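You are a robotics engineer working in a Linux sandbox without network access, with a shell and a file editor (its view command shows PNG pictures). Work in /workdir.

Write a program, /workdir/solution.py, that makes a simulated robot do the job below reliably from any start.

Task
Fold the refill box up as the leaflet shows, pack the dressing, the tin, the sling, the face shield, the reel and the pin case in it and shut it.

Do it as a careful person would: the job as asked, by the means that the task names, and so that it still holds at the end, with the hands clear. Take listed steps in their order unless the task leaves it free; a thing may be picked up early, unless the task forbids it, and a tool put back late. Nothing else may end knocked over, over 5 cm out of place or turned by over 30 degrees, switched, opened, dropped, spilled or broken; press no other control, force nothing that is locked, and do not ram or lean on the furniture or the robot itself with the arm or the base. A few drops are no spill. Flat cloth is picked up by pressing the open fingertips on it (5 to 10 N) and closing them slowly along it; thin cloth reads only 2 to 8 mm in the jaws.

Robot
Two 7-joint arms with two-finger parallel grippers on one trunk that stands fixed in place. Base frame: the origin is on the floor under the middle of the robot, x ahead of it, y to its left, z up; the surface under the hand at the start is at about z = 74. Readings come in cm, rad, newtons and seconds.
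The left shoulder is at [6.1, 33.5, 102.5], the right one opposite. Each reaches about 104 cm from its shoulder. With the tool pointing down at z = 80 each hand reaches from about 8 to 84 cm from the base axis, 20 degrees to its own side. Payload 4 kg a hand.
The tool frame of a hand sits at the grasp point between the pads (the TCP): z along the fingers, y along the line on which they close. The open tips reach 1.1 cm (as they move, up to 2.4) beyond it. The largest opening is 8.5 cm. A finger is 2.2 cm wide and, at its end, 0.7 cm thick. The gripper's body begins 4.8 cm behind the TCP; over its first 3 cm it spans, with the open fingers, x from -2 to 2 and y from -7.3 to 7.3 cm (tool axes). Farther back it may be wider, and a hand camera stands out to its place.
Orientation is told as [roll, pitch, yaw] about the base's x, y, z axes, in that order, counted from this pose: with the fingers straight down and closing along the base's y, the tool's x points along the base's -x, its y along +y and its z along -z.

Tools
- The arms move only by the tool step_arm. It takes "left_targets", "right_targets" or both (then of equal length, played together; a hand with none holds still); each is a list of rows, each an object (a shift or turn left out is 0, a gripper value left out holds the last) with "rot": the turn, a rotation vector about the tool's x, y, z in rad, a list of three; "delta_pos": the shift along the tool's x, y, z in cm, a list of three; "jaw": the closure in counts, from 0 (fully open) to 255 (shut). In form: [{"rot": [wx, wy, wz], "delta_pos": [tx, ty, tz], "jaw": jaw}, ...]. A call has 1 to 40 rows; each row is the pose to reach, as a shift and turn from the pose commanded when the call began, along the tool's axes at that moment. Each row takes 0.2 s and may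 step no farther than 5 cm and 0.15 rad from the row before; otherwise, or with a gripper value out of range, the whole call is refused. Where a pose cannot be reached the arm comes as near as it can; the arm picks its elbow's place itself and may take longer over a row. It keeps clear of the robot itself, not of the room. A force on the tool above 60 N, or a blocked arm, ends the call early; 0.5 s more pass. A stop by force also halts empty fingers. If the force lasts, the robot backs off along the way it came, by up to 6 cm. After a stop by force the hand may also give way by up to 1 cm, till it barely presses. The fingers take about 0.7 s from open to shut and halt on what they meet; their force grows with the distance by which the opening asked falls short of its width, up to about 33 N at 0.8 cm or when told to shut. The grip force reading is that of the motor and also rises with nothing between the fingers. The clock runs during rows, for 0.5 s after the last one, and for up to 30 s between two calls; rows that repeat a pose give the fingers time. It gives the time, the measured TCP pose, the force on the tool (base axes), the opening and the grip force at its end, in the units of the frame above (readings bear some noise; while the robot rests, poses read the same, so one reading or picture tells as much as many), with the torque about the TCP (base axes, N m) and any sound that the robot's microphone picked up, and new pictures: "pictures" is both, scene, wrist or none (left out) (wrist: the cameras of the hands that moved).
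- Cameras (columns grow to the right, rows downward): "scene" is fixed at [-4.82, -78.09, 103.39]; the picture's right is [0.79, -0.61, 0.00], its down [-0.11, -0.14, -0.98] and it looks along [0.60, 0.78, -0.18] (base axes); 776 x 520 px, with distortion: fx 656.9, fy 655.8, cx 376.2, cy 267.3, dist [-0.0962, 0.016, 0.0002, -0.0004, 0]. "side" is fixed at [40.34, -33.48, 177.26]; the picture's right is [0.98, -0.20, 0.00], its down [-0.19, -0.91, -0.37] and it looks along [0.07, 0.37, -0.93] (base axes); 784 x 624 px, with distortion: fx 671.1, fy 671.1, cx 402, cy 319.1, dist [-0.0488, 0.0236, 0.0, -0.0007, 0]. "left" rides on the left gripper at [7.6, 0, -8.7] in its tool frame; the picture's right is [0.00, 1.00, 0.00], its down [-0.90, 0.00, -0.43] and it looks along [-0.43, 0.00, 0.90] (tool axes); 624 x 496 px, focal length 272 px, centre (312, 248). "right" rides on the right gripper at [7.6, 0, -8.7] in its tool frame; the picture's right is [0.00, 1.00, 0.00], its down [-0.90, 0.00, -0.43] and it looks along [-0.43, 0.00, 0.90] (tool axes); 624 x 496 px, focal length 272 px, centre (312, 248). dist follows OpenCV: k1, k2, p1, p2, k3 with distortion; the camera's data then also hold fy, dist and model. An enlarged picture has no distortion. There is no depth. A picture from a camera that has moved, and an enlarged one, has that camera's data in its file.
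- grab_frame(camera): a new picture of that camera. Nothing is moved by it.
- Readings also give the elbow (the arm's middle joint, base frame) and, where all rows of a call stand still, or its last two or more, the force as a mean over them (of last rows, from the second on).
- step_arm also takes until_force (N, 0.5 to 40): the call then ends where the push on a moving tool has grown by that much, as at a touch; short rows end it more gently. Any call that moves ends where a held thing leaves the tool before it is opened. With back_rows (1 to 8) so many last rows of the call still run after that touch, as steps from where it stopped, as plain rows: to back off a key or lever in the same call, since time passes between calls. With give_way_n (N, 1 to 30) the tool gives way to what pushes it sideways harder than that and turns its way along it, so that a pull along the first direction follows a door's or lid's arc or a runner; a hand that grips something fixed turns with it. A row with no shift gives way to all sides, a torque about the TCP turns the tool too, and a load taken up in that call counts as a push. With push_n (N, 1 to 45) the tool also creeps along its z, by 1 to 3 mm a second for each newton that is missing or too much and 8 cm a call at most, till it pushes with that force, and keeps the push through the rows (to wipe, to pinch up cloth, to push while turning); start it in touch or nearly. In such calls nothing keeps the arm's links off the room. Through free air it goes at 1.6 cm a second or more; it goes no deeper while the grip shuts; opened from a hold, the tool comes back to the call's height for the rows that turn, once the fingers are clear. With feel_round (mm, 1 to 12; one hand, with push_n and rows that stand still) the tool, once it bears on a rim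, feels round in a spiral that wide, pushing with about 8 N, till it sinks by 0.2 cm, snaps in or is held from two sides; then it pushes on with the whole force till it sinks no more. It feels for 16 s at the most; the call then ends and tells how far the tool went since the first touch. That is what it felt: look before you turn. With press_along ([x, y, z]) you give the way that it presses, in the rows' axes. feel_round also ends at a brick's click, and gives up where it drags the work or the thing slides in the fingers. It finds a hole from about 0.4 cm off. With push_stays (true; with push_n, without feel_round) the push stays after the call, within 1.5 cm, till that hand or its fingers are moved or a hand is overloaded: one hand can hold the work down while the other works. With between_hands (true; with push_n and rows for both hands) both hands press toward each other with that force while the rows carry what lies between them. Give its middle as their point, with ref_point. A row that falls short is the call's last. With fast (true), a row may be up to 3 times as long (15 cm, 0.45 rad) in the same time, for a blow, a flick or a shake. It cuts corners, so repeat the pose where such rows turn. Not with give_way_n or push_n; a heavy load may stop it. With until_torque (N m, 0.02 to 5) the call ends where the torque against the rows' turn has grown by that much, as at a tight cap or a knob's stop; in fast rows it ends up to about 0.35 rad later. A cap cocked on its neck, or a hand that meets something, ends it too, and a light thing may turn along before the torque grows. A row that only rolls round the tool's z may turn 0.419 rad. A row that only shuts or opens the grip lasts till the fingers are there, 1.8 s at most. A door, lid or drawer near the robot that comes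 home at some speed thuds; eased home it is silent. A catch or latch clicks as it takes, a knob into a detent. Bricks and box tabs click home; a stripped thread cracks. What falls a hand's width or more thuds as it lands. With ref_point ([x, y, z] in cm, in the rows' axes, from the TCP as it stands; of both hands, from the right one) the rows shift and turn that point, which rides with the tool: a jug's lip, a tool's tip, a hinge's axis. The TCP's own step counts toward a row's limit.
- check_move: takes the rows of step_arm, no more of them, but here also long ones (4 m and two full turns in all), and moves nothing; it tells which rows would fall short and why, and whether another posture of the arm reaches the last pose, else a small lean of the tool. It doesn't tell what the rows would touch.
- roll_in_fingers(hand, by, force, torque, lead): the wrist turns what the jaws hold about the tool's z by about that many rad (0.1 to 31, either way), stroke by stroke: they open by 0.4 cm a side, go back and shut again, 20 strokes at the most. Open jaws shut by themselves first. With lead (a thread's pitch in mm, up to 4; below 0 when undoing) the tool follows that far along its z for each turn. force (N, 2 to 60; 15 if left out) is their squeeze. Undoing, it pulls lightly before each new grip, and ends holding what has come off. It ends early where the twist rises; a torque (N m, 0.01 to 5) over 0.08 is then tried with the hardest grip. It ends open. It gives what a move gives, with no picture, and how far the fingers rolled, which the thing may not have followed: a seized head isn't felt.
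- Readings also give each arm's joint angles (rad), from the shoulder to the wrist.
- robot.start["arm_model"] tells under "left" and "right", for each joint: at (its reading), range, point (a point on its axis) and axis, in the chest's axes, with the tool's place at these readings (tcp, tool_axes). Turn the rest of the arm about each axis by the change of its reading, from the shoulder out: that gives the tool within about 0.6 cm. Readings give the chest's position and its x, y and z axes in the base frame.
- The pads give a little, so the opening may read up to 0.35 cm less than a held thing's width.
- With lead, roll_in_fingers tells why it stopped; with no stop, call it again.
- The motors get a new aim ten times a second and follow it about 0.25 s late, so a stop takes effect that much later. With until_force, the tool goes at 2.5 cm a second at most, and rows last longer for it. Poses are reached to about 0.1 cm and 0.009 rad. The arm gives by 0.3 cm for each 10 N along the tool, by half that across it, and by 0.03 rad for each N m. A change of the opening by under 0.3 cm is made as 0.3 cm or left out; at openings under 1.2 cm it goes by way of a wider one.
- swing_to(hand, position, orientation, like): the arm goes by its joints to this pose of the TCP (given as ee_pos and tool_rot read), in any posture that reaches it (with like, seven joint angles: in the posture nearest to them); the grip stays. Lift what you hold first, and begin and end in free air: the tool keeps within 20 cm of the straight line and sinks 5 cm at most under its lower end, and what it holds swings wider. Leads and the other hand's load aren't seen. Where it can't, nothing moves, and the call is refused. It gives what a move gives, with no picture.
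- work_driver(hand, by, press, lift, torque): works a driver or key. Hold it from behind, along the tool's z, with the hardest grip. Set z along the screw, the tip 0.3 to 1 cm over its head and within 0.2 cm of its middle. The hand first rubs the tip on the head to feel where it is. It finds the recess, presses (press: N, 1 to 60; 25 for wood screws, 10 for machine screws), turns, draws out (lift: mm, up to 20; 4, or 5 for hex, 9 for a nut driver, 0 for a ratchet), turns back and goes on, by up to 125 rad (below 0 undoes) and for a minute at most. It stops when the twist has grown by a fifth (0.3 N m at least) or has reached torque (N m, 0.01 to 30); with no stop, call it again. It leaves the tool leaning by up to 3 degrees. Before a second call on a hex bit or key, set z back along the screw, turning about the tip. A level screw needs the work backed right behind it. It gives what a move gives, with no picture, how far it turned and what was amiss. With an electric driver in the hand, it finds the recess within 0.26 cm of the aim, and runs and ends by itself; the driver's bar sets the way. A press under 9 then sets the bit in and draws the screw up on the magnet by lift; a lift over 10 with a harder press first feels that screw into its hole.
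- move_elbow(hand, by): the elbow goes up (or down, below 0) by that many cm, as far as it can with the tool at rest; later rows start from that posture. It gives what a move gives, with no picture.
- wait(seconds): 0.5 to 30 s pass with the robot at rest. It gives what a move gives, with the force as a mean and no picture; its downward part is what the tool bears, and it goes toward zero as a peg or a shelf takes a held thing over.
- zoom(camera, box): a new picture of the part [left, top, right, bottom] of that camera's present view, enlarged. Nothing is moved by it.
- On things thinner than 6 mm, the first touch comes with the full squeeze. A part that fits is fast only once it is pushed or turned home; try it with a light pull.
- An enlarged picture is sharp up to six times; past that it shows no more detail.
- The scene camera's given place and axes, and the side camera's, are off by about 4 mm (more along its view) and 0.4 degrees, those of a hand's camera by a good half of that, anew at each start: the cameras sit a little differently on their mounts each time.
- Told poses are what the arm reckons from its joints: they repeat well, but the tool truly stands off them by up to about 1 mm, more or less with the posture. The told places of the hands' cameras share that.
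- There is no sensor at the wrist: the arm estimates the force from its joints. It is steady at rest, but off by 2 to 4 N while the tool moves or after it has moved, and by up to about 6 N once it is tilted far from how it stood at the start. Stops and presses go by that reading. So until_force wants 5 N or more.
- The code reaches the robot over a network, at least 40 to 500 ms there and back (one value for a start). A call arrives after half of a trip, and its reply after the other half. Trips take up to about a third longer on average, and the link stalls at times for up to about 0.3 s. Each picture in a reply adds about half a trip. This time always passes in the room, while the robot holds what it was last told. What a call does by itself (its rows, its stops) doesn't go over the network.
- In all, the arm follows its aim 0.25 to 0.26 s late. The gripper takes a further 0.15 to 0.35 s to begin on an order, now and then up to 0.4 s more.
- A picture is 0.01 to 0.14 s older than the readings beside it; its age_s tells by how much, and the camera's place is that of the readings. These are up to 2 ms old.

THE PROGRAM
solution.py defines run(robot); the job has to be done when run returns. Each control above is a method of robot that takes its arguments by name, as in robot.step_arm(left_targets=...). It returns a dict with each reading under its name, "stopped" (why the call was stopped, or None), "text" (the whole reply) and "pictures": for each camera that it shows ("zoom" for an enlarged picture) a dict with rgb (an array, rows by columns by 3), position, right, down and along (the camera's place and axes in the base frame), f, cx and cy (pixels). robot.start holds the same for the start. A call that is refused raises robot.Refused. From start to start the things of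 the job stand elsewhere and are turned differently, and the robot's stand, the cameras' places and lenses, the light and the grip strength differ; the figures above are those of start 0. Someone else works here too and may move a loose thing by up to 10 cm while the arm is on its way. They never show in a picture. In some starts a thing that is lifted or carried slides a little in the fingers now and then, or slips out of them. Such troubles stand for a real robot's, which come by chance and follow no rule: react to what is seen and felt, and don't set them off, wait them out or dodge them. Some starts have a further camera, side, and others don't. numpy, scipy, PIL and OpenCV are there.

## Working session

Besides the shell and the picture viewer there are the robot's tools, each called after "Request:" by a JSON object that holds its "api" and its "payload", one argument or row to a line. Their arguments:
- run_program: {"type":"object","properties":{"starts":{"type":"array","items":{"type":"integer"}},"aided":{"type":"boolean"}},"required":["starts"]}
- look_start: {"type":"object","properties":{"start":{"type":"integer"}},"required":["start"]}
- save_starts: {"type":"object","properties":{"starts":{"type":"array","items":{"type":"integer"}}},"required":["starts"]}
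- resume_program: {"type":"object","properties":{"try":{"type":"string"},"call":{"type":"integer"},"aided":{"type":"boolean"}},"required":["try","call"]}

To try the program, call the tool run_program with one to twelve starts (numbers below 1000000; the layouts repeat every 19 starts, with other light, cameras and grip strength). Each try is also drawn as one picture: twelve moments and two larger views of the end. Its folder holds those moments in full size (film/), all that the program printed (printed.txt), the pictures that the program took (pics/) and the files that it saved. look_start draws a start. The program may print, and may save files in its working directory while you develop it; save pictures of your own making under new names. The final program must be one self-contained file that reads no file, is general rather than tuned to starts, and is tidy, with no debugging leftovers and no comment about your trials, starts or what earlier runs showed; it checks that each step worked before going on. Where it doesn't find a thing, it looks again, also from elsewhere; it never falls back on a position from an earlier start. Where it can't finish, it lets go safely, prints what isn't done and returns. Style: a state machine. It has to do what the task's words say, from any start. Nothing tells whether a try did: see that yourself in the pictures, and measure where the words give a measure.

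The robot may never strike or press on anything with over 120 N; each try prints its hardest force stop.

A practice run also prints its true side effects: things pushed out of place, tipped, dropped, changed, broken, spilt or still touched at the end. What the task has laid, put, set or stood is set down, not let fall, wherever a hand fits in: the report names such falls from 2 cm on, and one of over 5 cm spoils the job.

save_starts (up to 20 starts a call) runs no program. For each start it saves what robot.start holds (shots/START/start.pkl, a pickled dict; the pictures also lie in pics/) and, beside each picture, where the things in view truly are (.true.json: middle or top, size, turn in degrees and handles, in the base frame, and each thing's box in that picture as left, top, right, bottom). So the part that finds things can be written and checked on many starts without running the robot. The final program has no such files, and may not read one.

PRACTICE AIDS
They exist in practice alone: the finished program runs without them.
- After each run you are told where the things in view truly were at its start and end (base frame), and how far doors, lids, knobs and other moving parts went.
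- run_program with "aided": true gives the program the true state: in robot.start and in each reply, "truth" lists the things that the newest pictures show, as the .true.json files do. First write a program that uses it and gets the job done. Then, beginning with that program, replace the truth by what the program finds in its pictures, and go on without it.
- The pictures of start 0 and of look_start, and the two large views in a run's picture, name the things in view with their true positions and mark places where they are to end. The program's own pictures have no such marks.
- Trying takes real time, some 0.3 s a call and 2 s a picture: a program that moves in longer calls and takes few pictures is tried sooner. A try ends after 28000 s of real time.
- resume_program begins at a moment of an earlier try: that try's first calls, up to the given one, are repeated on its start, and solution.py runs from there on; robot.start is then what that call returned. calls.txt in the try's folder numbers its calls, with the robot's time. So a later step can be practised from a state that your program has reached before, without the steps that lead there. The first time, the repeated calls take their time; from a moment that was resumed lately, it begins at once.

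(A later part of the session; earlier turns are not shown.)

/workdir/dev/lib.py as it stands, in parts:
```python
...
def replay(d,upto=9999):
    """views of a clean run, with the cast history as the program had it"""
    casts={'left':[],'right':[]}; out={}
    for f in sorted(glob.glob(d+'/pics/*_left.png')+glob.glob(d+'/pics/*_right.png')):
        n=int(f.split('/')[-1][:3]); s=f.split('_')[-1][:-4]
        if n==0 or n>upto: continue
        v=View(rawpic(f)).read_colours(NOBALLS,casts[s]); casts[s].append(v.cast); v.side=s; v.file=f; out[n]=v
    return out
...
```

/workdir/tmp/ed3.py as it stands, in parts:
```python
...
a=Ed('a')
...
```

Request:
{"api": "run_program", "payload": {
  "starts": [304,305,306,307,308,309,310,311,312,313]
}}

```text
start 304: the program ran to its end; ended at 730 s after 393 calls; force stops 0; side effects: none; picture: runs/085_start304/film.png
truly, at the start (base frame, cm): refill box middle [48.3, 12.0, 74.1], turned -80.0 degrees; dressing middle [43.2, -13.2, 75.3], turned 68.0 degrees; refill box inside top [48.4, 12.1, 74.3], turned -80.0 degrees; tin middle [39.4, -21.8, 75.3], turned 61.0 degrees; sling middle [51.0, -16.7, 75.4], turned 71.0 degrees; face shield middle [58.9, -20.2, 75.3], turned 63.0 degrees; reel middle [47.3, -25.3, 75.2], turned 64.0 degrees; pin case middle [55.1, -28.8, 75.2], turned 67.0 degrees; refill box front wall middle [38.3, 10.3, 74.1], turned to -0.0 degrees (shut 90.0, open 0.0); refill box wall top middle [35.6, 9.8, 74.1], turned to -0.0 degrees (shut 90.0, open 0.0); refill box right side middle [50.6, -0.9, 74.1], turned to 0.0 degrees (shut 90.0, open 0.0); refill box right front ear middle [40.5, -2.7, 74.1], turned to -0.0 degrees (shut 90.0, open 0.0); refill box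 inner wall middle [32.9, 9.3, 74.1], turned to -0.0 degrees (shut 90.0, open 0.0); refill box back wall middle [58.2, 13.8, 74.1], turned to -0.0 degrees (shut 90.0, open 0.0); refill box left side middle [46.0, 25.0, 74.1], turned to 0.0 degrees (shut 90.0, open 0.0); refill tray middle [49.2, -21.0, 74.6], turned 66.0 degrees
truly, at the end (base frame, cm): refill box middle [47.8, 12.1, 74.1], turned 0.0 degrees; dressing middle [41.8, 9.7, 75.2], turned 0.0 degrees; refill box inside top [47.8, 12.3, 74.3], turned 0.0 degrees; tin middle [49.3, 9.3, 75.2], turned 0.0 degrees; sling middle [53.9, 15.6, 75.3], turned 0.0 degrees; face shield middle [47.5, 15.2, 75.2], turned 0.0 degrees; reel middle [55.0, 9.5, 75.1], turned 64.0 degrees; pin case middle [41.0, 15.7, 75.1], turned 1.0 degrees; refill tray middle [49.2, -21.0, 74.6], turned 66.0 degrees; refill box wall top middle [47.8, 4.7, 79.1], turned to 86.7 degrees (shut 90.0, open 0.0); refill box front wall middle [47.8, 4.4, 76.6], turned to 89.4 degrees (shut 90.0, open 0.0); refill box back wall middle [47.8, 19.8, 76.6], turned to 87.5 degrees (shut 90.0, open 0.0); refill box left front ear middle [40.0, 4.7, 76.6], turned to 89.6 degrees (shut 90.0, open 0.0); refill box left back ear middle [39.9, 19.4, 76.6], turned to 89.6 degrees (shut 90.0, open 0.0); refill box inner wall middle [47.8, 5.1, 76.7], turned to 92.5 degrees (shut 90.0, open 0.0); refill box lid flap middle [47.8, 5.6, 76.7], turned to 86.1 degrees (shut 90.0, open 0.0)
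truly, parts that move: refill box front wall turns from 90 (shut) to 0 (open) degrees: -0 at the start, -0 to 90.6 on the way, 89.4 at the end; refill box wall top turns from 90 (shut) to 0 (open) degrees: -0 at the start, -0 to 89.6 on the way, 86.7 at the end; refill box right side turns from 90 (shut) to 0 (open) degrees: 0 at the start, 0 to 92 on the way, 89.4 at the end; refill box right front ear turns from 90 (shut) to 0 (open) degrees: -0 at the start, -0 to 172 on the way, 89.6 at the end; refill box inner wall turns from 90 (shut) to 0 (open) degrees: -0 at the start, -0 to 154.6 on the way, 92.5 at the end; refill box back wall turns from 90 (shut) to 0 (open) degrees: -0 at the start, -0.1 to 90.5 on the way, 87.5 at the end; refill box left side turns from 90 (shut) to 0 (open) degrees: 0 at the start, 0 to 92 on the way, 89 at the end; refill box left back ear turns from 90 (shut) to 0 (open) degrees: 0 at the start, 0 to 172 on the way, 89.6 at the end
pick: the pin case is not between the fingers

start 305: the program ran to its end; ended at 729 s after 376 calls; force stops 0; side effects: none; picture: runs/085_start305/film.png
truly, at the start (base frame, cm): refill box middle [38.1, 17.8, 74.1], turned -86.0 degrees; dressing middle [53.8, -25.0, 75.3], turned -60.0 degrees; refill box inside top [38.3, 17.8, 74.3], turned -86.0 degrees; tin middle [49.4, -16.8, 75.3], turned -67.0 degrees; sling middle [46.2, -29.1, 75.4], turned -57.0 degrees; face shield middle [38.7, -33.2, 75.3], turned -65.0 degrees; reel middle [41.8, -20.8, 75.2], turned -64.0 degrees; pin case middle [34.2, -24.9, 75.2], turned -61.0 degrees; refill tray middle [44.0, -25.0, 74.6], turned -62.0 degrees; refill box right lid wing middle [58.9, 7.0, 74.1], turned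 to 0.0 degrees (shut 90.0, open 0.0); refill box right back ear middle [49.0, 5.4, 74.1], turned to 0.0 degrees (shut 90.0, open 0.0); refill box lid middle [57.8, 19.1, 74.1], turned to 0.0 degrees (shut 90.0, open 0.0); refill box back wall middle [48.2, 18.5, 74.1], turned to -0.0 degrees (shut 90.0, open 0.0); refill box right side middle [38.9, 4.7, 74.1], turned to 0.0 degrees (shut 90.0, open 0.0); refill box lid flap middle [67.0, 19.6, 74.1], turned to 0.0 degrees (shut 90.0, open 0.0); refill box left lid wing middle [57.4, 31.1, 74.1], turned to 0.0 degrees (shut 90.0, open 0.0)
truly, at the end (base frame, cm): refill box middle [47.9, 12.2, 74.1], turned 0.0 degrees; dressing middle [41.8, 9.8, 75.2], turned 0.0 degrees; refill box inside top [47.9, 12.3, 74.3], turned 0.0 degrees; tin middle [49.2, 9.5, 75.2], turned 0.0 degrees; sling middle [53.8, 15.6, 75.3], turned -1.0 degrees; face shield middle [47.7, 15.4, 75.2], turned -1.0 degrees; reel middle [54.9, 9.4, 75.1], turned -65.0 degrees; pin case middle [41.7, 16.0, 75.1], turned 0.0 degrees; refill tray middle [44.0, -25.0, 74.6], turned -62.0 degrees; refill box wall top middle [47.8, 4.8, 79.1], turned to 86.4 degrees (shut 90.0, open 0.0); refill box front wall middle [47.8, 4.5, 76.6], turned to 89.4 degrees (shut 90.0, open 0.0); refill box back wall middle [47.9, 19.9, 76.6], turned to 87.5 degrees (shut 90.0, open 0.0); refill box left back ear middle [40.0, 19.6, 76.6], turned to 89.5 degrees (shut 90.0, open 0.0); refill box inner wall middle [47.8, 5.2, 76.7], turned to 92.8 degrees (shut 90.0, open 0.0); refill box lid flap middle [47.8, 5.6, 76.8], turned to 86.4 degrees (shut 90.0, open 0.0); refill box right front ear middle [55.6, 4.8, 76.6], turned to 89.6 degrees (shut 90.0, open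 0.0)
truly, parts that move: refill box right lid wing turns from 90 (shut) to 0 (open) degrees: 0 at the start, 0 to 172 on the way, 94.1 at the end; refill box right back ear turns from 90 (shut) to 0 (open) degrees: 0 at the start, 0 to 172 on the way, 89.5 at the end; refill box lid turns from 90 (shut) to 0 (open) degrees: 0 at the start, -0.1 to 93.3 on the way, 93.3 at the end; refill box back wall turns from 90 (shut) to 0 (open) degrees: -0 at the start, -0.1 to 90.5 on the way, 87.5 at the end; refill box right side turns from 90 (shut) to 0 (open) degrees: 0 at the start, 0 to 92 on the way, 89.3 at the end; refill box lid flap turns from 90 (shut) to 0 (open) degrees: 0 at the start, 0 to 101.3 on the way, 86.4 at the end; refill box left lid wing turns from 90 (shut) to 0 (open) degrees: 0 at the start, -0.2 to 172 on the way, 93.7 at the end; refill box left back ear turns from 90 (shut) to 0 (open) degrees: 0 at the start, 0 to 172 on the way, 89.5 at the end

start 306: the program ran to its end; ended at 667 s after 364 calls; force stops 0; side effects: none; picture: runs/085_start306/film.png
truly, at the start (base frame, cm): refill box middle [49.1, 21.9, 74.1], turned 6.0 degrees; dressing middle [61.6, -15.4, 75.3], turned -74.0 degrees; refill box inside top [49.1, 22.1, 74.3], turned 6.0 degrees; tin middle [59.3, -6.3, 75.3], turned -81.0 degrees; sling middle [53.2, -17.5, 75.4], turned -71.0 degrees; face shield middle [44.9, -19.5, 75.3], turned -79.0 degrees; reel middle [51.0, -8.4, 75.2], turned -78.0 degrees; pin case middle [42.6, -10.4, 75.2], turned -75.0 degrees; refill box front wall middle [50.2, 11.8, 74.1], turned to -0.0 degrees (shut 90.0, open 0.0); refill box wall top middle [50.5, 9.1, 74.1], turned to -0.0 degrees (shut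 90.0, open 0.0); refill box inner wall middle [50.8, 6.4, 74.1], turned to -0.0 degrees (shut 90.0, open 0.0); refill box right front ear middle [63.2, 13.1, 74.1], turned to -0.0 degrees (shut 90.0, open 0.0); refill box right side middle [62.2, 23.3, 74.1], turned to 0.0 degrees (shut 90.0, open 0.0); refill box left front ear middle [37.2, 10.3, 74.1], turned to -0.0 degrees (shut 90.0, open 0.0); refill box left side middle [36.1, 20.5, 74.1], turned to 0.0 degrees (shut 90.0, open 0.0); refill box back wall middle [48.0, 32.0, 74.1], turned to -0.0 degrees (shut 90.0, open 0.0)
truly, at the end (base frame, cm): refill box middle [48.0, 12.3, 74.1], turned 0.0 degrees; dressing middle [41.8, 10.0, 75.2], turned 0.0 degrees; refill box inside top [48.0, 12.5, 74.3], turned 0.0 degrees; tin middle [49.2, 9.5, 75.2], turned 0.0 degrees; sling middle [53.9, 15.8, 75.3], turned 0.0 degrees; face shield middle [47.7, 15.5, 75.2], turned 0.0 degrees; reel middle [55.2, 9.7, 75.1], turned -79.0 degrees; pin case middle [41.4, 15.9, 75.1], turned 0.0 degrees; refill tray middle [52.1, -12.9, 74.6], turned -76.0 degrees; refill box wall top middle [48.0, 5.0, 79.1], turned to 86.8 degrees (shut 90.0, open 0.0); refill box front wall middle [48.0, 4.6, 76.6], turned to 89.4 degrees (shut 90.0, open 0.0); refill box back wall middle [48.0, 20.1, 76.6], turned to 87.5 degrees (shut 90.0, open 0.0); refill box left front ear middle [40.2, 5.0, 76.6], turned to 89.6 degrees (shut 90.0, open 0.0); refill box left back ear middle [40.0, 19.7, 76.6], turned to 89.6 degrees (shut 90.0, open 0.0); refill box inner wall middle [48.0, 5.3, 76.7], turned to 92.5 degrees (shut 90.0, open 0.0); refill box lid flap middle [48.0, 5.8, 76.8], turned to 86.0 degrees (shut 90.0, open 0.0)
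truly, parts that move: refill box front wall turns from 90 (shut) to 0 (open) degrees: -0 at the start, -0 to 90.7 on the way, 89.4 at the end; refill box wall top turns from 90 (shut) to 0 (open) degrees: -0 at the start, -0 to 89.8 on the way, 86.8 at the end; refill box inner wall turns from 90 (shut) to 0 (open) degrees: -0 at the start, -0 to 154.7 on the way, 92.5 at the end; refill box right front ear turns from 90 (shut) to 0 (open) degrees: -0 at the start, -0 to 172 on the way, 89.6 at the end; refill box right side turns from 90 (shut) to 0 (open) degrees: 0 at the start, 0 to 92 on the way, 89.3 at the end; refill box left front ear turns from 90 (shut) to 0 (open) degrees: -0 at the start, -0 to 172 on the way, 89.6 at the end; refill box left side turns from 90 (shut) to 0 (open) degrees: 0 at the start, 0 to 92 on the way, 89 at the end; refill box back wall turns from 90 (shut) to 0 (open) degrees: -0 at the start, -0.1 to 90.5 on the way, 87.5 at the end

start 307: the program ran to its end; ended at 728 s after 397 calls; force stops 0; side effects: none; picture: runs/085_start307/film.png
truly, at the start (base frame, cm): refill box middle [36.8, 24.6, 74.1], turned 0.0 degrees; dressing middle [38.8, -25.9, 75.3], turned 143.0 degrees; refill box inside top [36.8, 24.8, 74.3], turned 0.0 degrees; tin middle [46.1, -31.8, 75.3], turned 136.0 degrees; sling middle [44.2, -19.2, 75.4], turned 146.0 degrees; face shield middle [49.6, -12.5, 75.3], turned 138.0 degrees; reel middle [51.5, -25.1, 75.2], turned 139.0 degrees; pin case middle [56.9, -18.4, 75.2], turned 142.0 degrees; refill box right front ear middle [50.0, 14.5, 74.1], turned to -0.0 degrees (shut 90.0, open 0.0); refill box right side middle [50.0, 24.7, 74.1], turned to 0.0 degrees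 (shut 90.0, open 0.0); refill tray middle [47.9, -22.2, 74.6], turned 141.0 degrees; refill box front wall middle [36.9, 14.5, 74.1], turned to -0.0 degrees (shut 90.0, open 0.0); refill box wall top middle [36.9, 11.7, 74.1], turned to -0.0 degrees (shut 90.0, open 0.0); refill box inner wall middle [37.0, 9.0, 74.1], turned to -0.0 degrees (shut 90.0, open 0.0); refill box right back ear middle [49.9, 34.8, 74.1], turned to 0.0 degrees (shut 90.0, open 0.0); refill box back wall middle [36.8, 34.7, 74.1], turned to -0.0 degrees (shut 90.0, open 0.0)
truly, at the end (base frame, cm): refill box middle [47.9, 12.1, 74.1], turned -1.0 degrees; dressing middle [41.9, 9.7, 75.2], turned 179.0 degrees; refill box inside top [47.9, 12.2, 74.3], turned -1.0 degrees; tin middle [49.0, 9.3, 75.2], turned 179.0 degrees; sling middle [53.8, 15.5, 75.3], turned 180.0 degrees; face shield middle [47.6, 15.2, 75.2], turned 179.0 degrees; reel middle [54.9, 9.4, 75.1], turned 139.0 degrees; pin case middle [41.4, 15.9, 75.1], turned 180.0 degrees; refill tray middle [47.9, -22.2, 74.6], turned 141.0 degrees; refill box wall top middle [47.8, 4.7, 79.1], turned to 86.5 degrees (shut 90.0, open 0.0); refill box front wall middle [47.8, 4.4, 76.6], turned to 89.4 degrees (shut 90.0, open 0.0); refill box back wall middle [48.0, 19.8, 76.6], turned to 87.5 degrees (shut 90.0, open 0.0); refill box left front ear middle [40.0, 4.8, 76.6], turned to 89.6 degrees (shut 90.0, open 0.0); refill box left back ear middle [40.1, 19.5, 76.6], turned to 89.6 degrees (shut 90.0, open 0.0); refill box inner wall middle [47.8, 5.1, 76.7], turned to 92.7 degrees (shut 90.0, open 0.0); refill box lid flap middle [47.8, 5.5, 76.7], turned to 85.8 degrees (shut 90.0, open 0.0)
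truly, parts that move: refill box right front ear turns from 90 (shut) to 0 (open) degrees: -0 at the start, -0 to 172 on the way, 89.6 at the end; refill box right side turns from 90 (shut) to 0 (open) degrees: 0 at the start, 0 to 92 on the way, 89.4 at the end; refill box front wall turns from 90 (shut) to 0 (open) degrees: -0 at the start, -0 to 90.7 on the way, 89.4 at the end; refill box wall top turns from 90 (shut) to 0 (open) degrees: -0 at the start, -0 to 89.5 on the way, 86.5 at the end; refill box inner wall turns from 90 (shut) to 0 (open) degrees: -0 at the start, -0 to 154.7 on the way, 92.7 at the end; refill box right back ear turns from 90 (shut) to 0 (open) degrees: 0 at the start, 0 to 172 on the way, 89.6 at the end; refill box back wall turns from 90 (shut) to 0 (open) degrees: -0 at the start, -0.1 to 90.5 on the way, 87.5 at the end; refill box left side turns from 90 (shut) to 0 (open) degrees: 0 at the start, 0 to 92 on the way, 89 at the end
put: the right hand does not get down

start 308: the program ran to its end; ended at 680 s after 376 calls; force stops 0; side effects: none; picture: runs/085_start308/film.png
truly, at the start (base frame, cm): refill box middle [45.7, 12.1, 74.1], turned -73.0 degrees; dressing middle [43.0, -30.8, 75.3], turned 180.0 degrees; refill box inside top [45.8, 12.2, 74.3], turned -73.0 degrees; tin middle [52.4, -31.1, 75.3], turned 173.0 degrees; sling middle [43.3, -22.2, 75.4], turned -177.0 degrees; face shield middle [43.6, -13.6, 75.3], turned 175.0 degrees; reel middle [52.7, -22.6, 75.2], turned 176.0 degrees; pin case middle [53.0, -14.0, 75.2], turned 179.0 degrees; refill box front wall middle [36.0, 9.2, 74.1], turned to -0.0 degrees (shut 90.0, open 0.0); refill box wall top middle [33.3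, 8.4, 74.1], turned to -0.0 degrees (shut 90.0, open 0.0); refill box inner wall middle [30.7, 7.6, 74.1], turned to -0.0 degrees (shut 90.0, open 0.0); refill box right front ear middle [39.6, -3.4, 74.1], turned to -0.0 degrees (shut 90.0, open 0.0); refill tray middle [48.0, -22.4, 74.6], turned 178.0 degrees; refill box right side middle [49.4, -0.4, 74.1], turned to 0.0 degrees (shut 90.0, open 0.0); refill box left front ear middle [32.1, 21.7, 74.1], turned to -0.0 degrees (shut 90.0, open 0.0); refill box back wall middle [55.4, 15.0, 74.1], turned to -0.0 degrees (shut 90.0, open 0.0)
truly, at the end (base frame, cm): refill box middle [47.8, 12.2, 74.1], turned 0.0 degrees; dressing middle [41.7, 9.9, 75.2], turned 179.0 degrees; refill box inside top [47.8, 12.3, 74.3], turned 0.0 degrees; tin middle [49.3, 9.4, 75.2], turned 179.0 degrees; sling middle [54.0, 15.7, 75.3], turned 179.0 degrees; face shield middle [47.5, 15.3, 75.2], turned 180.0 degrees; reel middle [55.0, 9.5, 75.1], turned 175.0 degrees; pin case middle [41.4, 16.0, 75.1], turned 179.0 degrees; refill tray middle [48.0, -22.4, 74.6], turned 178.0 degrees; refill box wall top middle [47.8, 4.8, 79.1], turned to 86.5 degrees (shut 90.0, open 0.0); refill box front wall middle [47.8, 4.5, 76.6], turned to 89.4 degrees (shut 90.0, open 0.0); refill box back wall middle [47.9, 19.9, 76.6], turned to 87.5 degrees (shut 90.0, open 0.0); refill box left front ear middle [40.0, 4.9, 76.6], turned to 89.6 degrees (shut 90.0, open 0.0); refill box left back ear middle [40.0, 19.6, 76.6], turned to 89.6 degrees (shut 90.0, open 0.0); refill box inner wall middle [47.8, 5.2, 76.7], turned to 92.6 degrees (shut 90.0, open 0.0); refill box lid flap middle [47.8, 5.6, 76.8], turned to 86.1 degrees (shut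 90.0, open 0.0)
truly, parts that move: refill box front wall turns from 90 (shut) to 0 (open) degrees: -0 at the start, -0 to 90.6 on the way, 89.4 at the end; refill box wall top turns from 90 (shut) to 0 (open) degrees: -0 at the start, -0 to 89.6 on the way, 86.5 at the end; refill box inner wall turns from 90 (shut) to 0 (open) degrees: -0 at the start, -0 to 154.7 on the way, 92.6 at the end; refill box right front ear turns from 90 (shut) to 0 (open) degrees: -0 at the start, -0 to 172 on the way, 89.6 at the end; refill box right side turns from 90 (shut) to 0 (open) degrees: 0 at the start, 0 to 92 on the way, 89.4 at the end; refill box left front ear turns from 90 (shut) to 0 (open) degrees: -0 at the start, -0 to 172 on the way, 89.6 at the end; refill box back wall turns from 90 (shut) to 0 (open) degrees: -0 at the start, -0.1 to 90.5 on the way, 87.5 at the end; refill box left back ear turns from 90 (shut) to 0 (open) degrees: 0 at the start, 0 to 172 on the way, 89.6 at the end

start 309: the program ran to its end; ended at 716 s after 358 calls; force stops 0; side effects: none; picture: runs/085_start309/film.png
truly, at the start (base frame, cm): refill box middle [46.8, 22.5, 74.1], turned -16.0 degrees; dressing middle [50.6, -3.7, 75.3], turned -14.0 degrees; refill box inside top [46.8, 22.7, 74.3], turned -16.0 degrees; tin middle [41.5, -1.1, 75.3], turned -21.0 degrees; sling middle [48.3, -12.0, 75.4], turned -11.0 degrees; face shield middle [45.9, -20.2, 75.3], turned -19.0 degrees; reel middle [39.2, -9.4, 75.2], turned -18.0 degrees; pin case middle [36.9, -17.7, 75.2], turned -15.0 degrees; refill box right side middle [59.4, 19.0, 74.1], turned to 0.0 degrees (shut 90.0, open 0.0); refill box front wall middle [44.0, 12.8, 74.1],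 turned to -0.0 degrees (shut 90.0, open 0.0); refill box right front ear middle [56.6, 9.1, 74.1], turned to -0.0 degrees (shut 90.0, open 0.0); refill box wall top middle [43.3, 10.1, 74.1], turned to -0.0 degrees (shut 90.0, open 0.0); refill box back wall middle [49.5, 32.3, 74.1], turned to -0.0 degrees (shut 90.0, open 0.0); refill box inner wall middle [42.5, 7.4, 74.1], turned to -0.0 degrees (shut 90.0, open 0.0); refill box right back ear middle [62.1, 28.7, 74.1], turned to 0.0 degrees (shut 90.0, open 0.0); refill box left side middle [34.1, 26.1, 74.1], turned to 0.0 degrees (shut 90.0, open 0.0)
truly, at the end (base frame, cm): refill box middle [48.4, 17.6, 74.1], turned 0.0 degrees; dressing middle [42.4, 15.2, 75.2], turned 0.0 degrees; refill box inside top [48.4, 17.8, 74.3], turned 0.0 degrees; tin middle [49.6, 14.8, 75.2], turned 1.0 degrees; sling middle [54.5, 21.1, 75.3], turned 0.0 degrees; face shield middle [48.0, 20.8, 75.2], turned 0.0 degrees; reel middle [55.5, 15.1, 75.1], turned -18.0 degrees; pin case middle [41.9, 21.3, 75.1], turned 0.0 degrees; refill tray middle [43.7, -10.7, 74.6], turned -16.0 degrees; refill box wall top middle [48.4, 10.2, 79.1], turned to 86.8 degrees (shut 90.0, open 0.0); refill box front wall middle [48.4, 9.9, 76.6], turned to 89.4 degrees (shut 90.0, open 0.0); refill box back wall middle [48.4, 25.4, 76.6], turned to 87.5 degrees (shut 90.0, open 0.0); refill box left front ear middle [40.6, 10.3, 76.6], turned to 89.6 degrees (shut 90.0, open 0.0); refill box left back ear middle [40.4, 24.9, 76.6], turned to 89.6 degrees (shut 90.0, open 0.0); refill box inner wall middle [48.4, 10.6, 76.7], turned to 92.4 degrees (shut 90.0, open 0.0); refill box lid flap middle [48.4, 11.1, 76.8], turned to 86.1 degrees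 (shut 90.0, open 0.0)
truly, parts that move: refill box right side turns from 90 (shut) to 0 (open) degrees: 0 at the start, 0 to 92 on the way, 89.4 at the end; refill box front wall turns from 90 (shut) to 0 (open) degrees: -0 at the start, -0 to 90.7 on the way, 89.4 at the end; refill box right front ear turns from 90 (shut) to 0 (open) degrees: -0 at the start, -0 to 172 on the way, 89.6 at the end; refill box wall top turns from 90 (shut) to 0 (open) degrees: -0 at the start, -0 to 89.8 on the way, 86.8 at the end; refill box back wall turns from 90 (shut) to 0 (open) degrees: -0 at the start, -0.1 to 90.5 on the way, 87.5 at the end; refill box inner wall turns from 90 (shut) to 0 (open) degrees: -0 at the start, -0 to 154.7 on the way, 92.4 at the end; refill box right back ear turns from 90 (shut) to 0 (open) degrees: 0 at the start, 0 to 172 on the way, 89.6 at the end; refill box left side turns from 90 (shut) to 0 (open) degrees: 0 at the start, 0 to 92 on the way, 89 at the end

start 310: the program ran to its end; ended at 918 s after 414 calls; force stops 0; side effects: none; picture: runs/085_start310/film.png
truly, at the start (base frame, cm): refill box middle [59.9, 40.0, 74.1], turned 1.0 degrees; dressing middle [43.3, -9.2, 75.3], turned 142.0 degrees; refill box inside top [59.9, 40.2, 74.3], turned 1.0 degrees; tin middle [50.4, -15.2, 75.3], turned 135.0 degrees; sling middle [48.8, -2.6, 75.4], turned 145.0 degrees; face shield middle [54.3, 4.0, 75.3], turned 137.0 degrees; reel middle [56.0, -8.7, 75.2], turned 138.0 degrees; pin case middle [61.5, -2.1, 75.2], turned 141.0 degrees; refill tray middle [52.4, -5.6, 74.6], turned 140.0 degrees; refill box left side middle [46.8, 39.8, 74.1], turned to 0.0 degrees (shut 90.0, open 0.0);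 refill box left front ear middle [47.1, 29.5, 74.1], turned to -0.0 degrees (shut 90.0, open 0.0); refill box front wall middle [60.2, 29.9, 74.1], turned to -0.0 degrees (shut 90.0, open 0.0); refill box wall top middle [60.2, 27.1, 74.1], turned to -0.0 degrees (shut 90.0, open 0.0); refill box inner wall middle [60.3, 24.4, 74.1], turned to -0.0 degrees (shut 90.0, open 0.0); refill box left back ear middle [46.6, 49.8, 74.1], turned to 0.0 degrees (shut 90.0, open 0.0); refill box back wall middle [59.7, 50.2, 74.1], turned to -0.0 degrees (shut 90.0, open 0.0)
truly, at the end (base frame, cm): refill box middle [54.5, 21.8, 74.1], turned -1.0 degrees; dressing middle [48.2, 19.4, 75.2], turned 179.0 degrees; refill box inside top [54.5, 21.9, 74.3], turned -1.0 degrees; tin middle [55.7, 19.1, 75.2], turned -179.0 degrees; sling middle [60.6, 25.2, 75.3], turned 179.0 degrees; face shield middle [54.3, 25.0, 75.2], turned 179.0 degrees; reel middle [61.7, 19.1, 75.1], turned 137.0 degrees; pin case middle [48.0, 25.6, 75.1], turned 179.0 degrees; refill tray middle [52.4, -5.6, 74.6], turned 140.0 degrees; refill box left front ear middle [46.7, 14.5, 76.6], turned to 89.6 degrees (shut 90.0, open 0.0); refill box left back ear middle [46.6, 29.2, 76.6], turned to 89.6 degrees (shut 90.0, open 0.0); refill box wall top middle [54.4, 14.4, 79.1], turned to 86.8 degrees (shut 90.0, open 0.0); refill box front wall middle [54.4, 14.1, 76.6], turned to 89.4 degrees (shut 90.0, open 0.0); refill box back wall middle [54.6, 29.5, 76.6], turned to 87.5 degrees (shut 90.0, open 0.0); refill box inner wall middle [54.4, 14.8, 76.7], turned to 92.5 degrees (shut 90.0, open 0.0); refill box lid flap middle [54.4, 15.2, 76.8], turned to 86.2 degrees (shut 90.0, open 0.0)
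truly, parts that move: refill box left side turns from 90 (shut) to 0 (open) degrees: 0 at the start, 0 to 92 on the way, 89 at the end; refill box left front ear turns from 90 (shut) to 0 (open) degrees: -0 at the start, -0 to 172 on the way, 89.6 at the end; refill box front wall turns from 90 (shut) to 0 (open) degrees: -0 at the start, -0 to 90.7 on the way, 89.4 at the end; refill box wall top turns from 90 (shut) to 0 (open) degrees: -0 at the start, -0 to 89.5 on the way, 86.8 at the end; refill box inner wall turns from 90 (shut) to 0 (open) degrees: -0 at the start, -0 to 154.6 on the way, 92.5 at the end; refill box left back ear turns from 90 (shut) to 0 (open) degrees: 0 at the start, 0 to 172 on the way, 89.6 at the end; refill box back wall turns from 90 (shut) to 0 (open) degrees: -0 at the start, -0.1 to 90.5 on the way, 87.5 at the end; refill box right front ear turns from 90 (shut) to 0 (open) degrees: -0 at the start, -0 to 172 on the way, 89.6 at the end
pick: the pin case is not between the fingers

start 311: the program ran to its end; ended at 757 s after 368 calls; force stops 0; side effects: none; picture: runs/085_start311/film.png
truly, at the start (base frame, cm): refill box middle [49.7, 19.4, 74.1], turned -73.0 degrees; dressing middle [40.7, -9.7, 75.3], turned 88.0 degrees; refill box inside top [49.9, 19.4, 74.3], turned -73.0 degrees; tin middle [40.1, -19.1, 75.3], turned 81.0 degrees; sling middle [49.3, -10.3, 75.4], turned 91.0 degrees; face shield middle [57.9, -10.9, 75.3], turned 83.0 degrees; reel middle [48.7, -19.7, 75.2], turned 84.0 degrees; pin case middle [57.3, -20.3, 75.2], turned 87.0 degrees; refill box back wall middle [59.4, 22.4, 74.1], turned to -0.0 degrees (shut 90.0, open 0.0); refill box front wall middle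 [40.1, 16.4, 74.1], turned to -0.0 degrees (shut 90.0, open 0.0); refill box right side middle [53.6, 6.8, 74.1], turned to 0.0 degrees (shut 90.0, open 0.0); refill box left side middle [45.9, 31.9, 74.1], turned to 0.0 degrees (shut 90.0, open 0.0); refill box wall top middle [37.4, 15.5, 74.1], turned to -0.0 degrees (shut 90.0, open 0.0); refill tray middle [49.0, -15.0, 74.6], turned 86.0 degrees; refill box right back ear middle [63.2, 9.8, 74.1], turned to 0.0 degrees (shut 90.0, open 0.0); refill box left back ear middle [55.5, 34.9, 74.1], turned to 0.0 degrees (shut 90.0, open 0.0)
truly, at the end (base frame, cm): refill box middle [50.0, 12.4, 74.1], turned -1.0 degrees; dressing middle [43.9, 10.1, 75.2], turned 178.0 degrees; refill box inside top [50.0, 12.6, 74.3], turned -1.0 degrees; tin middle [51.2, 9.5, 75.2], turned 0.0 degrees; sling middle [56.0, 15.7, 75.3], turned 179.0 degrees; face shield middle [49.7, 15.6, 75.2], turned -1.0 degrees; reel middle [57.2, 9.8, 75.1], turned 83.0 degrees; pin case middle [43.5, 16.2, 75.1], turned -1.0 degrees; refill tray middle [49.0, -15.0, 74.6], turned 86.0 degrees; refill box wall top middle [49.9, 5.1, 79.1], turned to 85.9 degrees (shut 90.0, open 0.0); refill box left front ear middle [42.1, 5.2, 76.6], turned to 89.6 degrees (shut 90.0, open 0.0); refill box left back ear middle [42.2, 19.9, 76.6], turned to 89.6 degrees (shut 90.0, open 0.0); refill box front wall middle [49.9, 4.8, 76.6], turned to 89.4 degrees (shut 90.0, open 0.0); refill box back wall middle [50.1, 20.2, 76.6], turned to 87.5 degrees (shut 90.0, open 0.0); refill box inner wall middle [49.9, 5.5, 76.7], turned to 93.3 degrees (shut 90.0, open 0.0); refill box lid flap middle [49.9, 5.9, 76.9], turned to 86.5 degrees (shut 90.0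, open 0.0)
truly, parts that move: refill box back wall turns from 90 (shut) to 0 (open) degrees: -0 at the start, -0.1 to 90.5 on the way, 87.5 at the end; refill box front wall turns from 90 (shut) to 0 (open) degrees: -0 at the start, -0 to 90.6 on the way, 89.4 at the end; refill box right side turns from 90 (shut) to 0 (open) degrees: 0 at the start, 0 to 92 on the way, 89.3 at the end; refill box left side turns from 90 (shut) to 0 (open) degrees: 0 at the start, 0 to 92 on the way, 89 at the end; refill box wall top turns from 90 (shut) to 0 (open) degrees: -0 at the start, -0 to 89.4 on the way, 85.9 at the end; refill box right back ear turns from 90 (shut) to 0 (open) degrees: 0 at the start, 0 to 172 on the way, 89.6 at the end; refill box left back ear turns from 90 (shut) to 0 (open) degrees: 0 at the start, 0 to 172 on the way, 89.6 at the end; refill box lid turns from 90 (shut) to 0 (open) degrees: 0 at the start, -0.1 to 93.2 on the way, 93.2 at the end

start 312: the program ran to its end; ended at 695 s after 363 calls; force stops 0; side effects: none; picture: runs/085_start312/film.png
truly, at the start (base frame, cm): refill box middle [65.3, 18.0, 74.1], turned -20.0 degrees; dressing middle [74.8, -18.3, 75.3], turned -61.0 degrees; refill box inside top [65.3, 18.2, 74.3], turned -20.0 degrees; tin middle [70.5, -9.9, 75.3], turned -68.0 degrees; sling middle [67.1, -22.2, 75.4], turned -58.0 degrees; face shield middle [59.5, -26.1, 75.3], turned -66.0 degrees; reel middle [62.9, -13.8, 75.2], turned -65.0 degrees; pin case middle [55.2, -17.7, 75.2], turned -62.0 degrees; refill box left front ear middle [49.4, 12.9, 74.1], turned to -0.0 degrees (shut 90.0, open 0.0); refill box left side middle [53.0, 22.5, 74.1], turned to 0.0 degrees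 (shut 90.0, open 0.0); refill tray middle [65.0, -18.0, 74.6], turned -63.0 degrees; refill box front wall middle [61.8, 8.5, 74.1], turned to -0.0 degrees (shut 90.0, open 0.0); refill box wall top middle [60.8, 5.9, 74.1], turned to -0.0 degrees (shut 90.0, open 0.0); refill box left back ear middle [56.5, 32.0, 74.1], turned to 0.0 degrees (shut 90.0, open 0.0); refill box inner wall middle [59.9, 3.3, 74.1], turned to -0.0 degrees (shut 90.0, open 0.0); refill box back wall middle [68.8, 27.5, 74.1], turned to -0.0 degrees (shut 90.0, open 0.0)
truly, at the end (base frame, cm): refill box middle [55.9, 11.9, 74.1], turned -1.0 degrees; dressing middle [49.7, 9.5, 75.2], turned -1.0 degrees; refill box inside top [55.9, 12.1, 74.3], turned -1.0 degrees; tin middle [57.2, 9.1, 75.2], turned -1.0 degrees; sling middle [61.8, 15.2, 75.3], turned -1.0 degrees; face shield middle [55.4, 15.0, 75.2], turned -1.0 degrees; reel middle [62.8, 9.2, 75.1], turned -66.0 degrees; pin case middle [49.4, 15.6, 75.1], turned -1.0 degrees; refill box left back ear middle [48.2, 19.4, 76.6], turned to 89.5 degrees (shut 90.0, open 0.0); refill box wall top middle [55.8, 4.6, 79.1], turned to 87.5 degrees (shut 90.0, open 0.0); refill box front wall middle [55.8, 4.2, 76.6], turned to 89.4 degrees (shut 90.0, open 0.0); refill box back wall middle [56.1, 19.7, 76.6], turned to 87.5 degrees (shut 90.0, open 0.0); refill box inner wall middle [55.8, 4.9, 76.7], turned to 91.7 degrees (shut 90.0, open 0.0); refill box lid flap middle [55.8, 5.4, 76.8], turned to 86.3 degrees (shut 90.0, open 0.0); refill tray middle [65.0, -18.0, 74.6], turned -63.0 degrees; refill box left lid wing middle [45.8, 12.5, 77.1], turned to 92.7 degrees (shut 90.0, open 0.0)
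truly, parts that move: refill box left front ear turns from 90 (shut) to 0 (open) degrees: -0 at the start, -0 to 172 on the way, 89.6 at the end; refill box left side turns from 90 (shut) to 0 (open) degrees: 0 at the start, 0 to 92 on the way, 89.1 at the end; refill box front wall turns from 90 (shut) to 0 (open) degrees: -0 at the start, -0 to 90.6 on the way, 89.4 at the end; refill box wall top turns from 90 (shut) to 0 (open) degrees: -0 at the start, -0 to 89.9 on the way, 87.5 at the end; refill box left back ear turns from 90 (shut) to 0 (open) degrees: 0 at the start, 0 to 172 on the way, 89.5 at the end; refill box inner wall turns from 90 (shut) to 0 (open) degrees: -0 at the start, -0 to 154.6 on the way, 91.7 at the end; refill box back wall turns from 90 (shut) to 0 (open) degrees: -0 at the start, -0.1 to 90.5 on the way, 87.5 at the end; refill box right lid wing turns from 90 (shut) to 0 (open) degrees: 0 at the start, 0 to 172 on the way, 93.8 at the end

start 313: the program ran to its end; ended at 739 s after 372 calls; force stops 0; side effects: none; picture: runs/085_start313/film.png
truly, at the start (base frame, cm): refill box middle [38.7, 14.6, 74.1], turned -48.0 degrees; dressing middle [52.9, -14.2, 75.3], turned -6.0 degrees; refill box inside top [38.9, 14.7, 74.3], turned -48.0 degrees; tin middle [43.6, -12.8, 75.3], turned -13.0 degrees; sling middle [51.7, -22.7, 75.4], turned -3.0 degrees; face shield middle [50.4, -31.2, 75.3], turned -11.0 degrees; reel middle [42.4, -21.3, 75.2], turned -10.0 degrees; pin case middle [41.1, -29.8, 75.2], turned -7.0 degrees; refill tray middle [47.0, -22.0, 74.6], turned -8.0 degrees; refill box right side middle [47.5, 4.8, 74.1], turned to 0.0 degrees (shut 90.0, open 0.0); refill box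 right back ear middle [55.0, 11.5, 74.1], turned to 0.0 degrees (shut 90.0, open 0.0); refill box back wall middle [46.3, 21.3, 74.1], turned to -0.0 degrees (shut 90.0, open 0.0); refill box right front ear middle [39.8, -2.0, 74.1], turned to -0.0 degrees (shut 90.0, open 0.0); refill box front wall middle [31.2, 7.8, 74.1], turned to -0.0 degrees (shut 90.0, open 0.0); refill box wall top middle [29.1, 6.0, 74.1], turned to -0.0 degrees (shut 90.0, open 0.0); refill box inner wall middle [27.1, 4.1, 74.1], turned to -0.0 degrees (shut 90.0, open 0.0)
truly, at the end (base frame, cm): refill box middle [47.8, 12.0, 74.1], turned -1.0 degrees; dressing middle [41.7, 9.6, 75.2], turned 0.0 degrees; refill box inside top [47.8, 12.2, 74.3], turned -1.0 degrees; tin middle [49.0, 9.3, 75.2], turned 0.0 degrees; sling middle [53.9, 15.3, 75.3], turned -1.0 degrees; face shield middle [47.2, 15.2, 75.2], turned -1.0 degrees; reel middle [54.8, 9.4, 75.1], turned -13.0 degrees; pin case middle [41.5, 15.8, 75.1], turned -1.0 degrees; refill tray middle [47.0, -22.0, 74.6], turned -8.0 degrees; refill box wall top middle [47.8, 4.7, 79.1], turned to 86.3 degrees (shut 90.0, open 0.0); refill box back wall middle [47.9, 19.8, 76.6], turned to 87.5 degrees (shut 90.0, open 0.0); refill box front wall middle [47.7, 4.3, 76.6], turned to 89.4 degrees (shut 90.0, open 0.0); refill box left back ear middle [40.0, 19.4, 76.6], turned to 89.6 degrees (shut 90.0, open 0.0); refill box left front ear middle [40.0, 4.7, 76.6], turned to 89.6 degrees (shut 90.0, open 0.0); refill box inner wall middle [47.8, 5.0, 76.7], turned to 93.1 degrees (shut 90.0, open 0.0); refill box lid flap middle [47.8, 5.5, 76.7], turned to 85.6 degrees (shut 90.0, open 0.0)
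truly, parts that move: refill box right side turns from 90 (shut) to 0 (open) degrees: 0 at the start, 0 to 92 on the way, 89.4 at the end; refill box right back ear turns from 90 (shut) to 0 (open) degrees: 0 at the start, 0 to 172 on the way, 89.6 at the end; refill box back wall turns from 90 (shut) to 0 (open) degrees: -0 at the start, -0.1 to 90.5 on the way, 87.5 at the end; refill box right front ear turns from 90 (shut) to 0 (open) degrees: -0 at the start, -0 to 172 on the way, 89.6 at the end; refill box front wall turns from 90 (shut) to 0 (open) degrees: -0 at the start, -0 to 90.7 on the way, 89.4 at the end; refill box wall top turns from 90 (shut) to 0 (open) degrees: -0 at the start, -0 to 89.9 on the way, 86.3 at the end; refill box inner wall turns from 90 (shut) to 0 (open) degrees: -0 at the start, -0 to 154.7 on the way, 93.1 at the end; refill box right lid wing turns from 90 (shut) to 0 (open) degrees: 0 at the start, 0 to 172 on the way, 93.7 at the end
```

View /workdir/runs/085_start307/film.png

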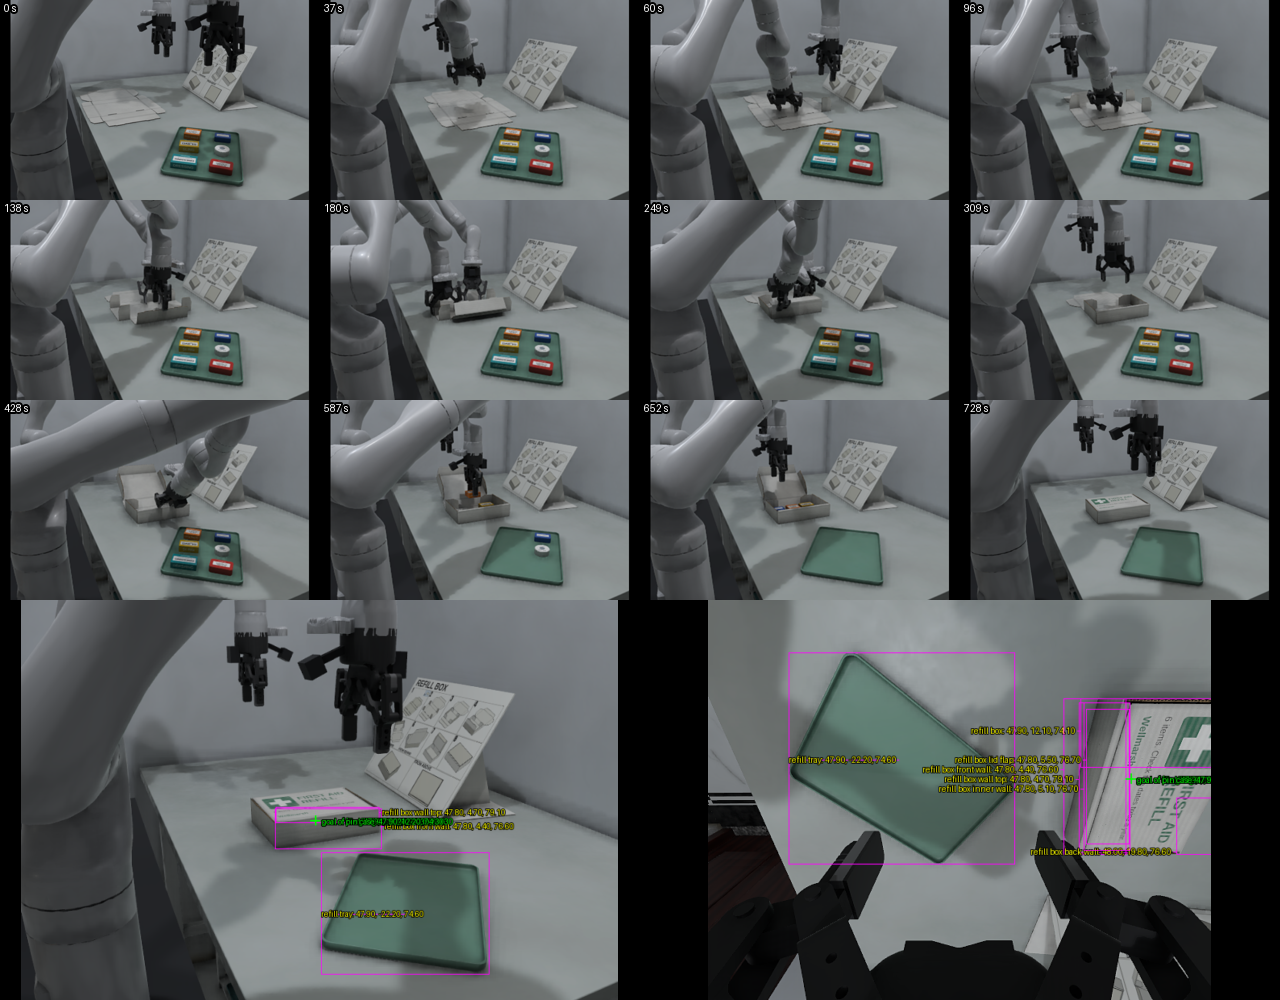

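```bash
cd /workdir && ls runs/085_start307; for s in 304 307 310; do echo == $s; cat runs/085_start$s/printed.txt; grep -n -i -E "stop|heard|slip|left the" runs/085_start$s/calls.txt | cut -c1-200 | tail -12; done; cat dev/p.py; sed -n 1,5p runs/085_start307/calls.txt | cut -c1-300
```

```text
calls.txt
film
film.png
pics
printed.txt
solution.py
== 304
pick: the pin case is not between the fingers
== 307
put: the right hand does not get down
== 310
pick: the pin case is not between the fingers
# p.py <run dir> <cols> <width> <pic numbers...>
exec(open('/workdir/dev/lib.py').read())
ims=[]
for n in sys.argv[4:]:
    f=glob.glob(f'{sys.argv[1]}/pics/{int(n):03d}_*.png')[0]; a=cv2.imread(f); a=np.clip(a*200./np.percentile(a,90),0,255).astype('u1')
    cv2.putText(a,f.split('/')[-1],(3,20),0,.8,(0,0,255),2); ims.append(a)
sheet(ims,int(sys.argv[2]),int(sys.argv[3]))
1 1.7 s step_arm
2 3.2 s step_arm
3 3.6 s grab_frame
4 5.9 s step_arm
5 6.9 s swing_to
```

```bash
cd /workdir && for s in 304 307 310; do ls runs/085_start$s/pics/*.png | sed 's/.*\///; s/_right.png/r/; s/_left.png/l/' | tail -38 | tr '\n' ' '; echo; done
```

```text
218r 221r 227l 236l 238l 252l 254l 263l 270r 275l 281l 284r 286r 296r 303r 305r 314r 320r 322r 332r 339r 341r 350r 356r 358r 367r 375r 377r 388l 390l 392l 395r 397r 405r 412r 414r 416r 441r 
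250l 258r 263l 269l 272r 274r 284r 290l 292l 294l 298r 300r 302r 304r 306r 308r 318r 325r 327r 336r 342r 344r 353r 359r 361r 370r 376r 378r 386r 393r 395r 404r 412r 414r 417l 420r 422r 447r 
251l 260l 262l 270l 273l 281l 288r 293l 299l 302r 304r 313r 320r 322r 330r 337r 340l 348l 355l 358r 366r 373r 376l 384l 391l 394r 404l 406l 409l 412r 414r 422r 428r 432l 434l 436l 439r 463l 
```

```bash
cd /workdir && python3 dev/p.py runs/085_start307 4 400 272 274 284 290 292 294 298 300 302 304 306 308; cp tmp/a.png tmp/b.png; python3 dev/p.py runs/085_start304 3 400 375 377 388 390 395 397; cp tmp/a.png tmp/c.png;  python3 dev/p.py runs/085_start310 3 400 391 394 404 406 412 414; python3 -c "
import cv2,numpy as np
cv2.imwrite('tmp/a.png',np.vstack([cv2.imread('tmp/c.png'),cv2.imread('tmp/a.png')]))"
```

```text
(no output)
```

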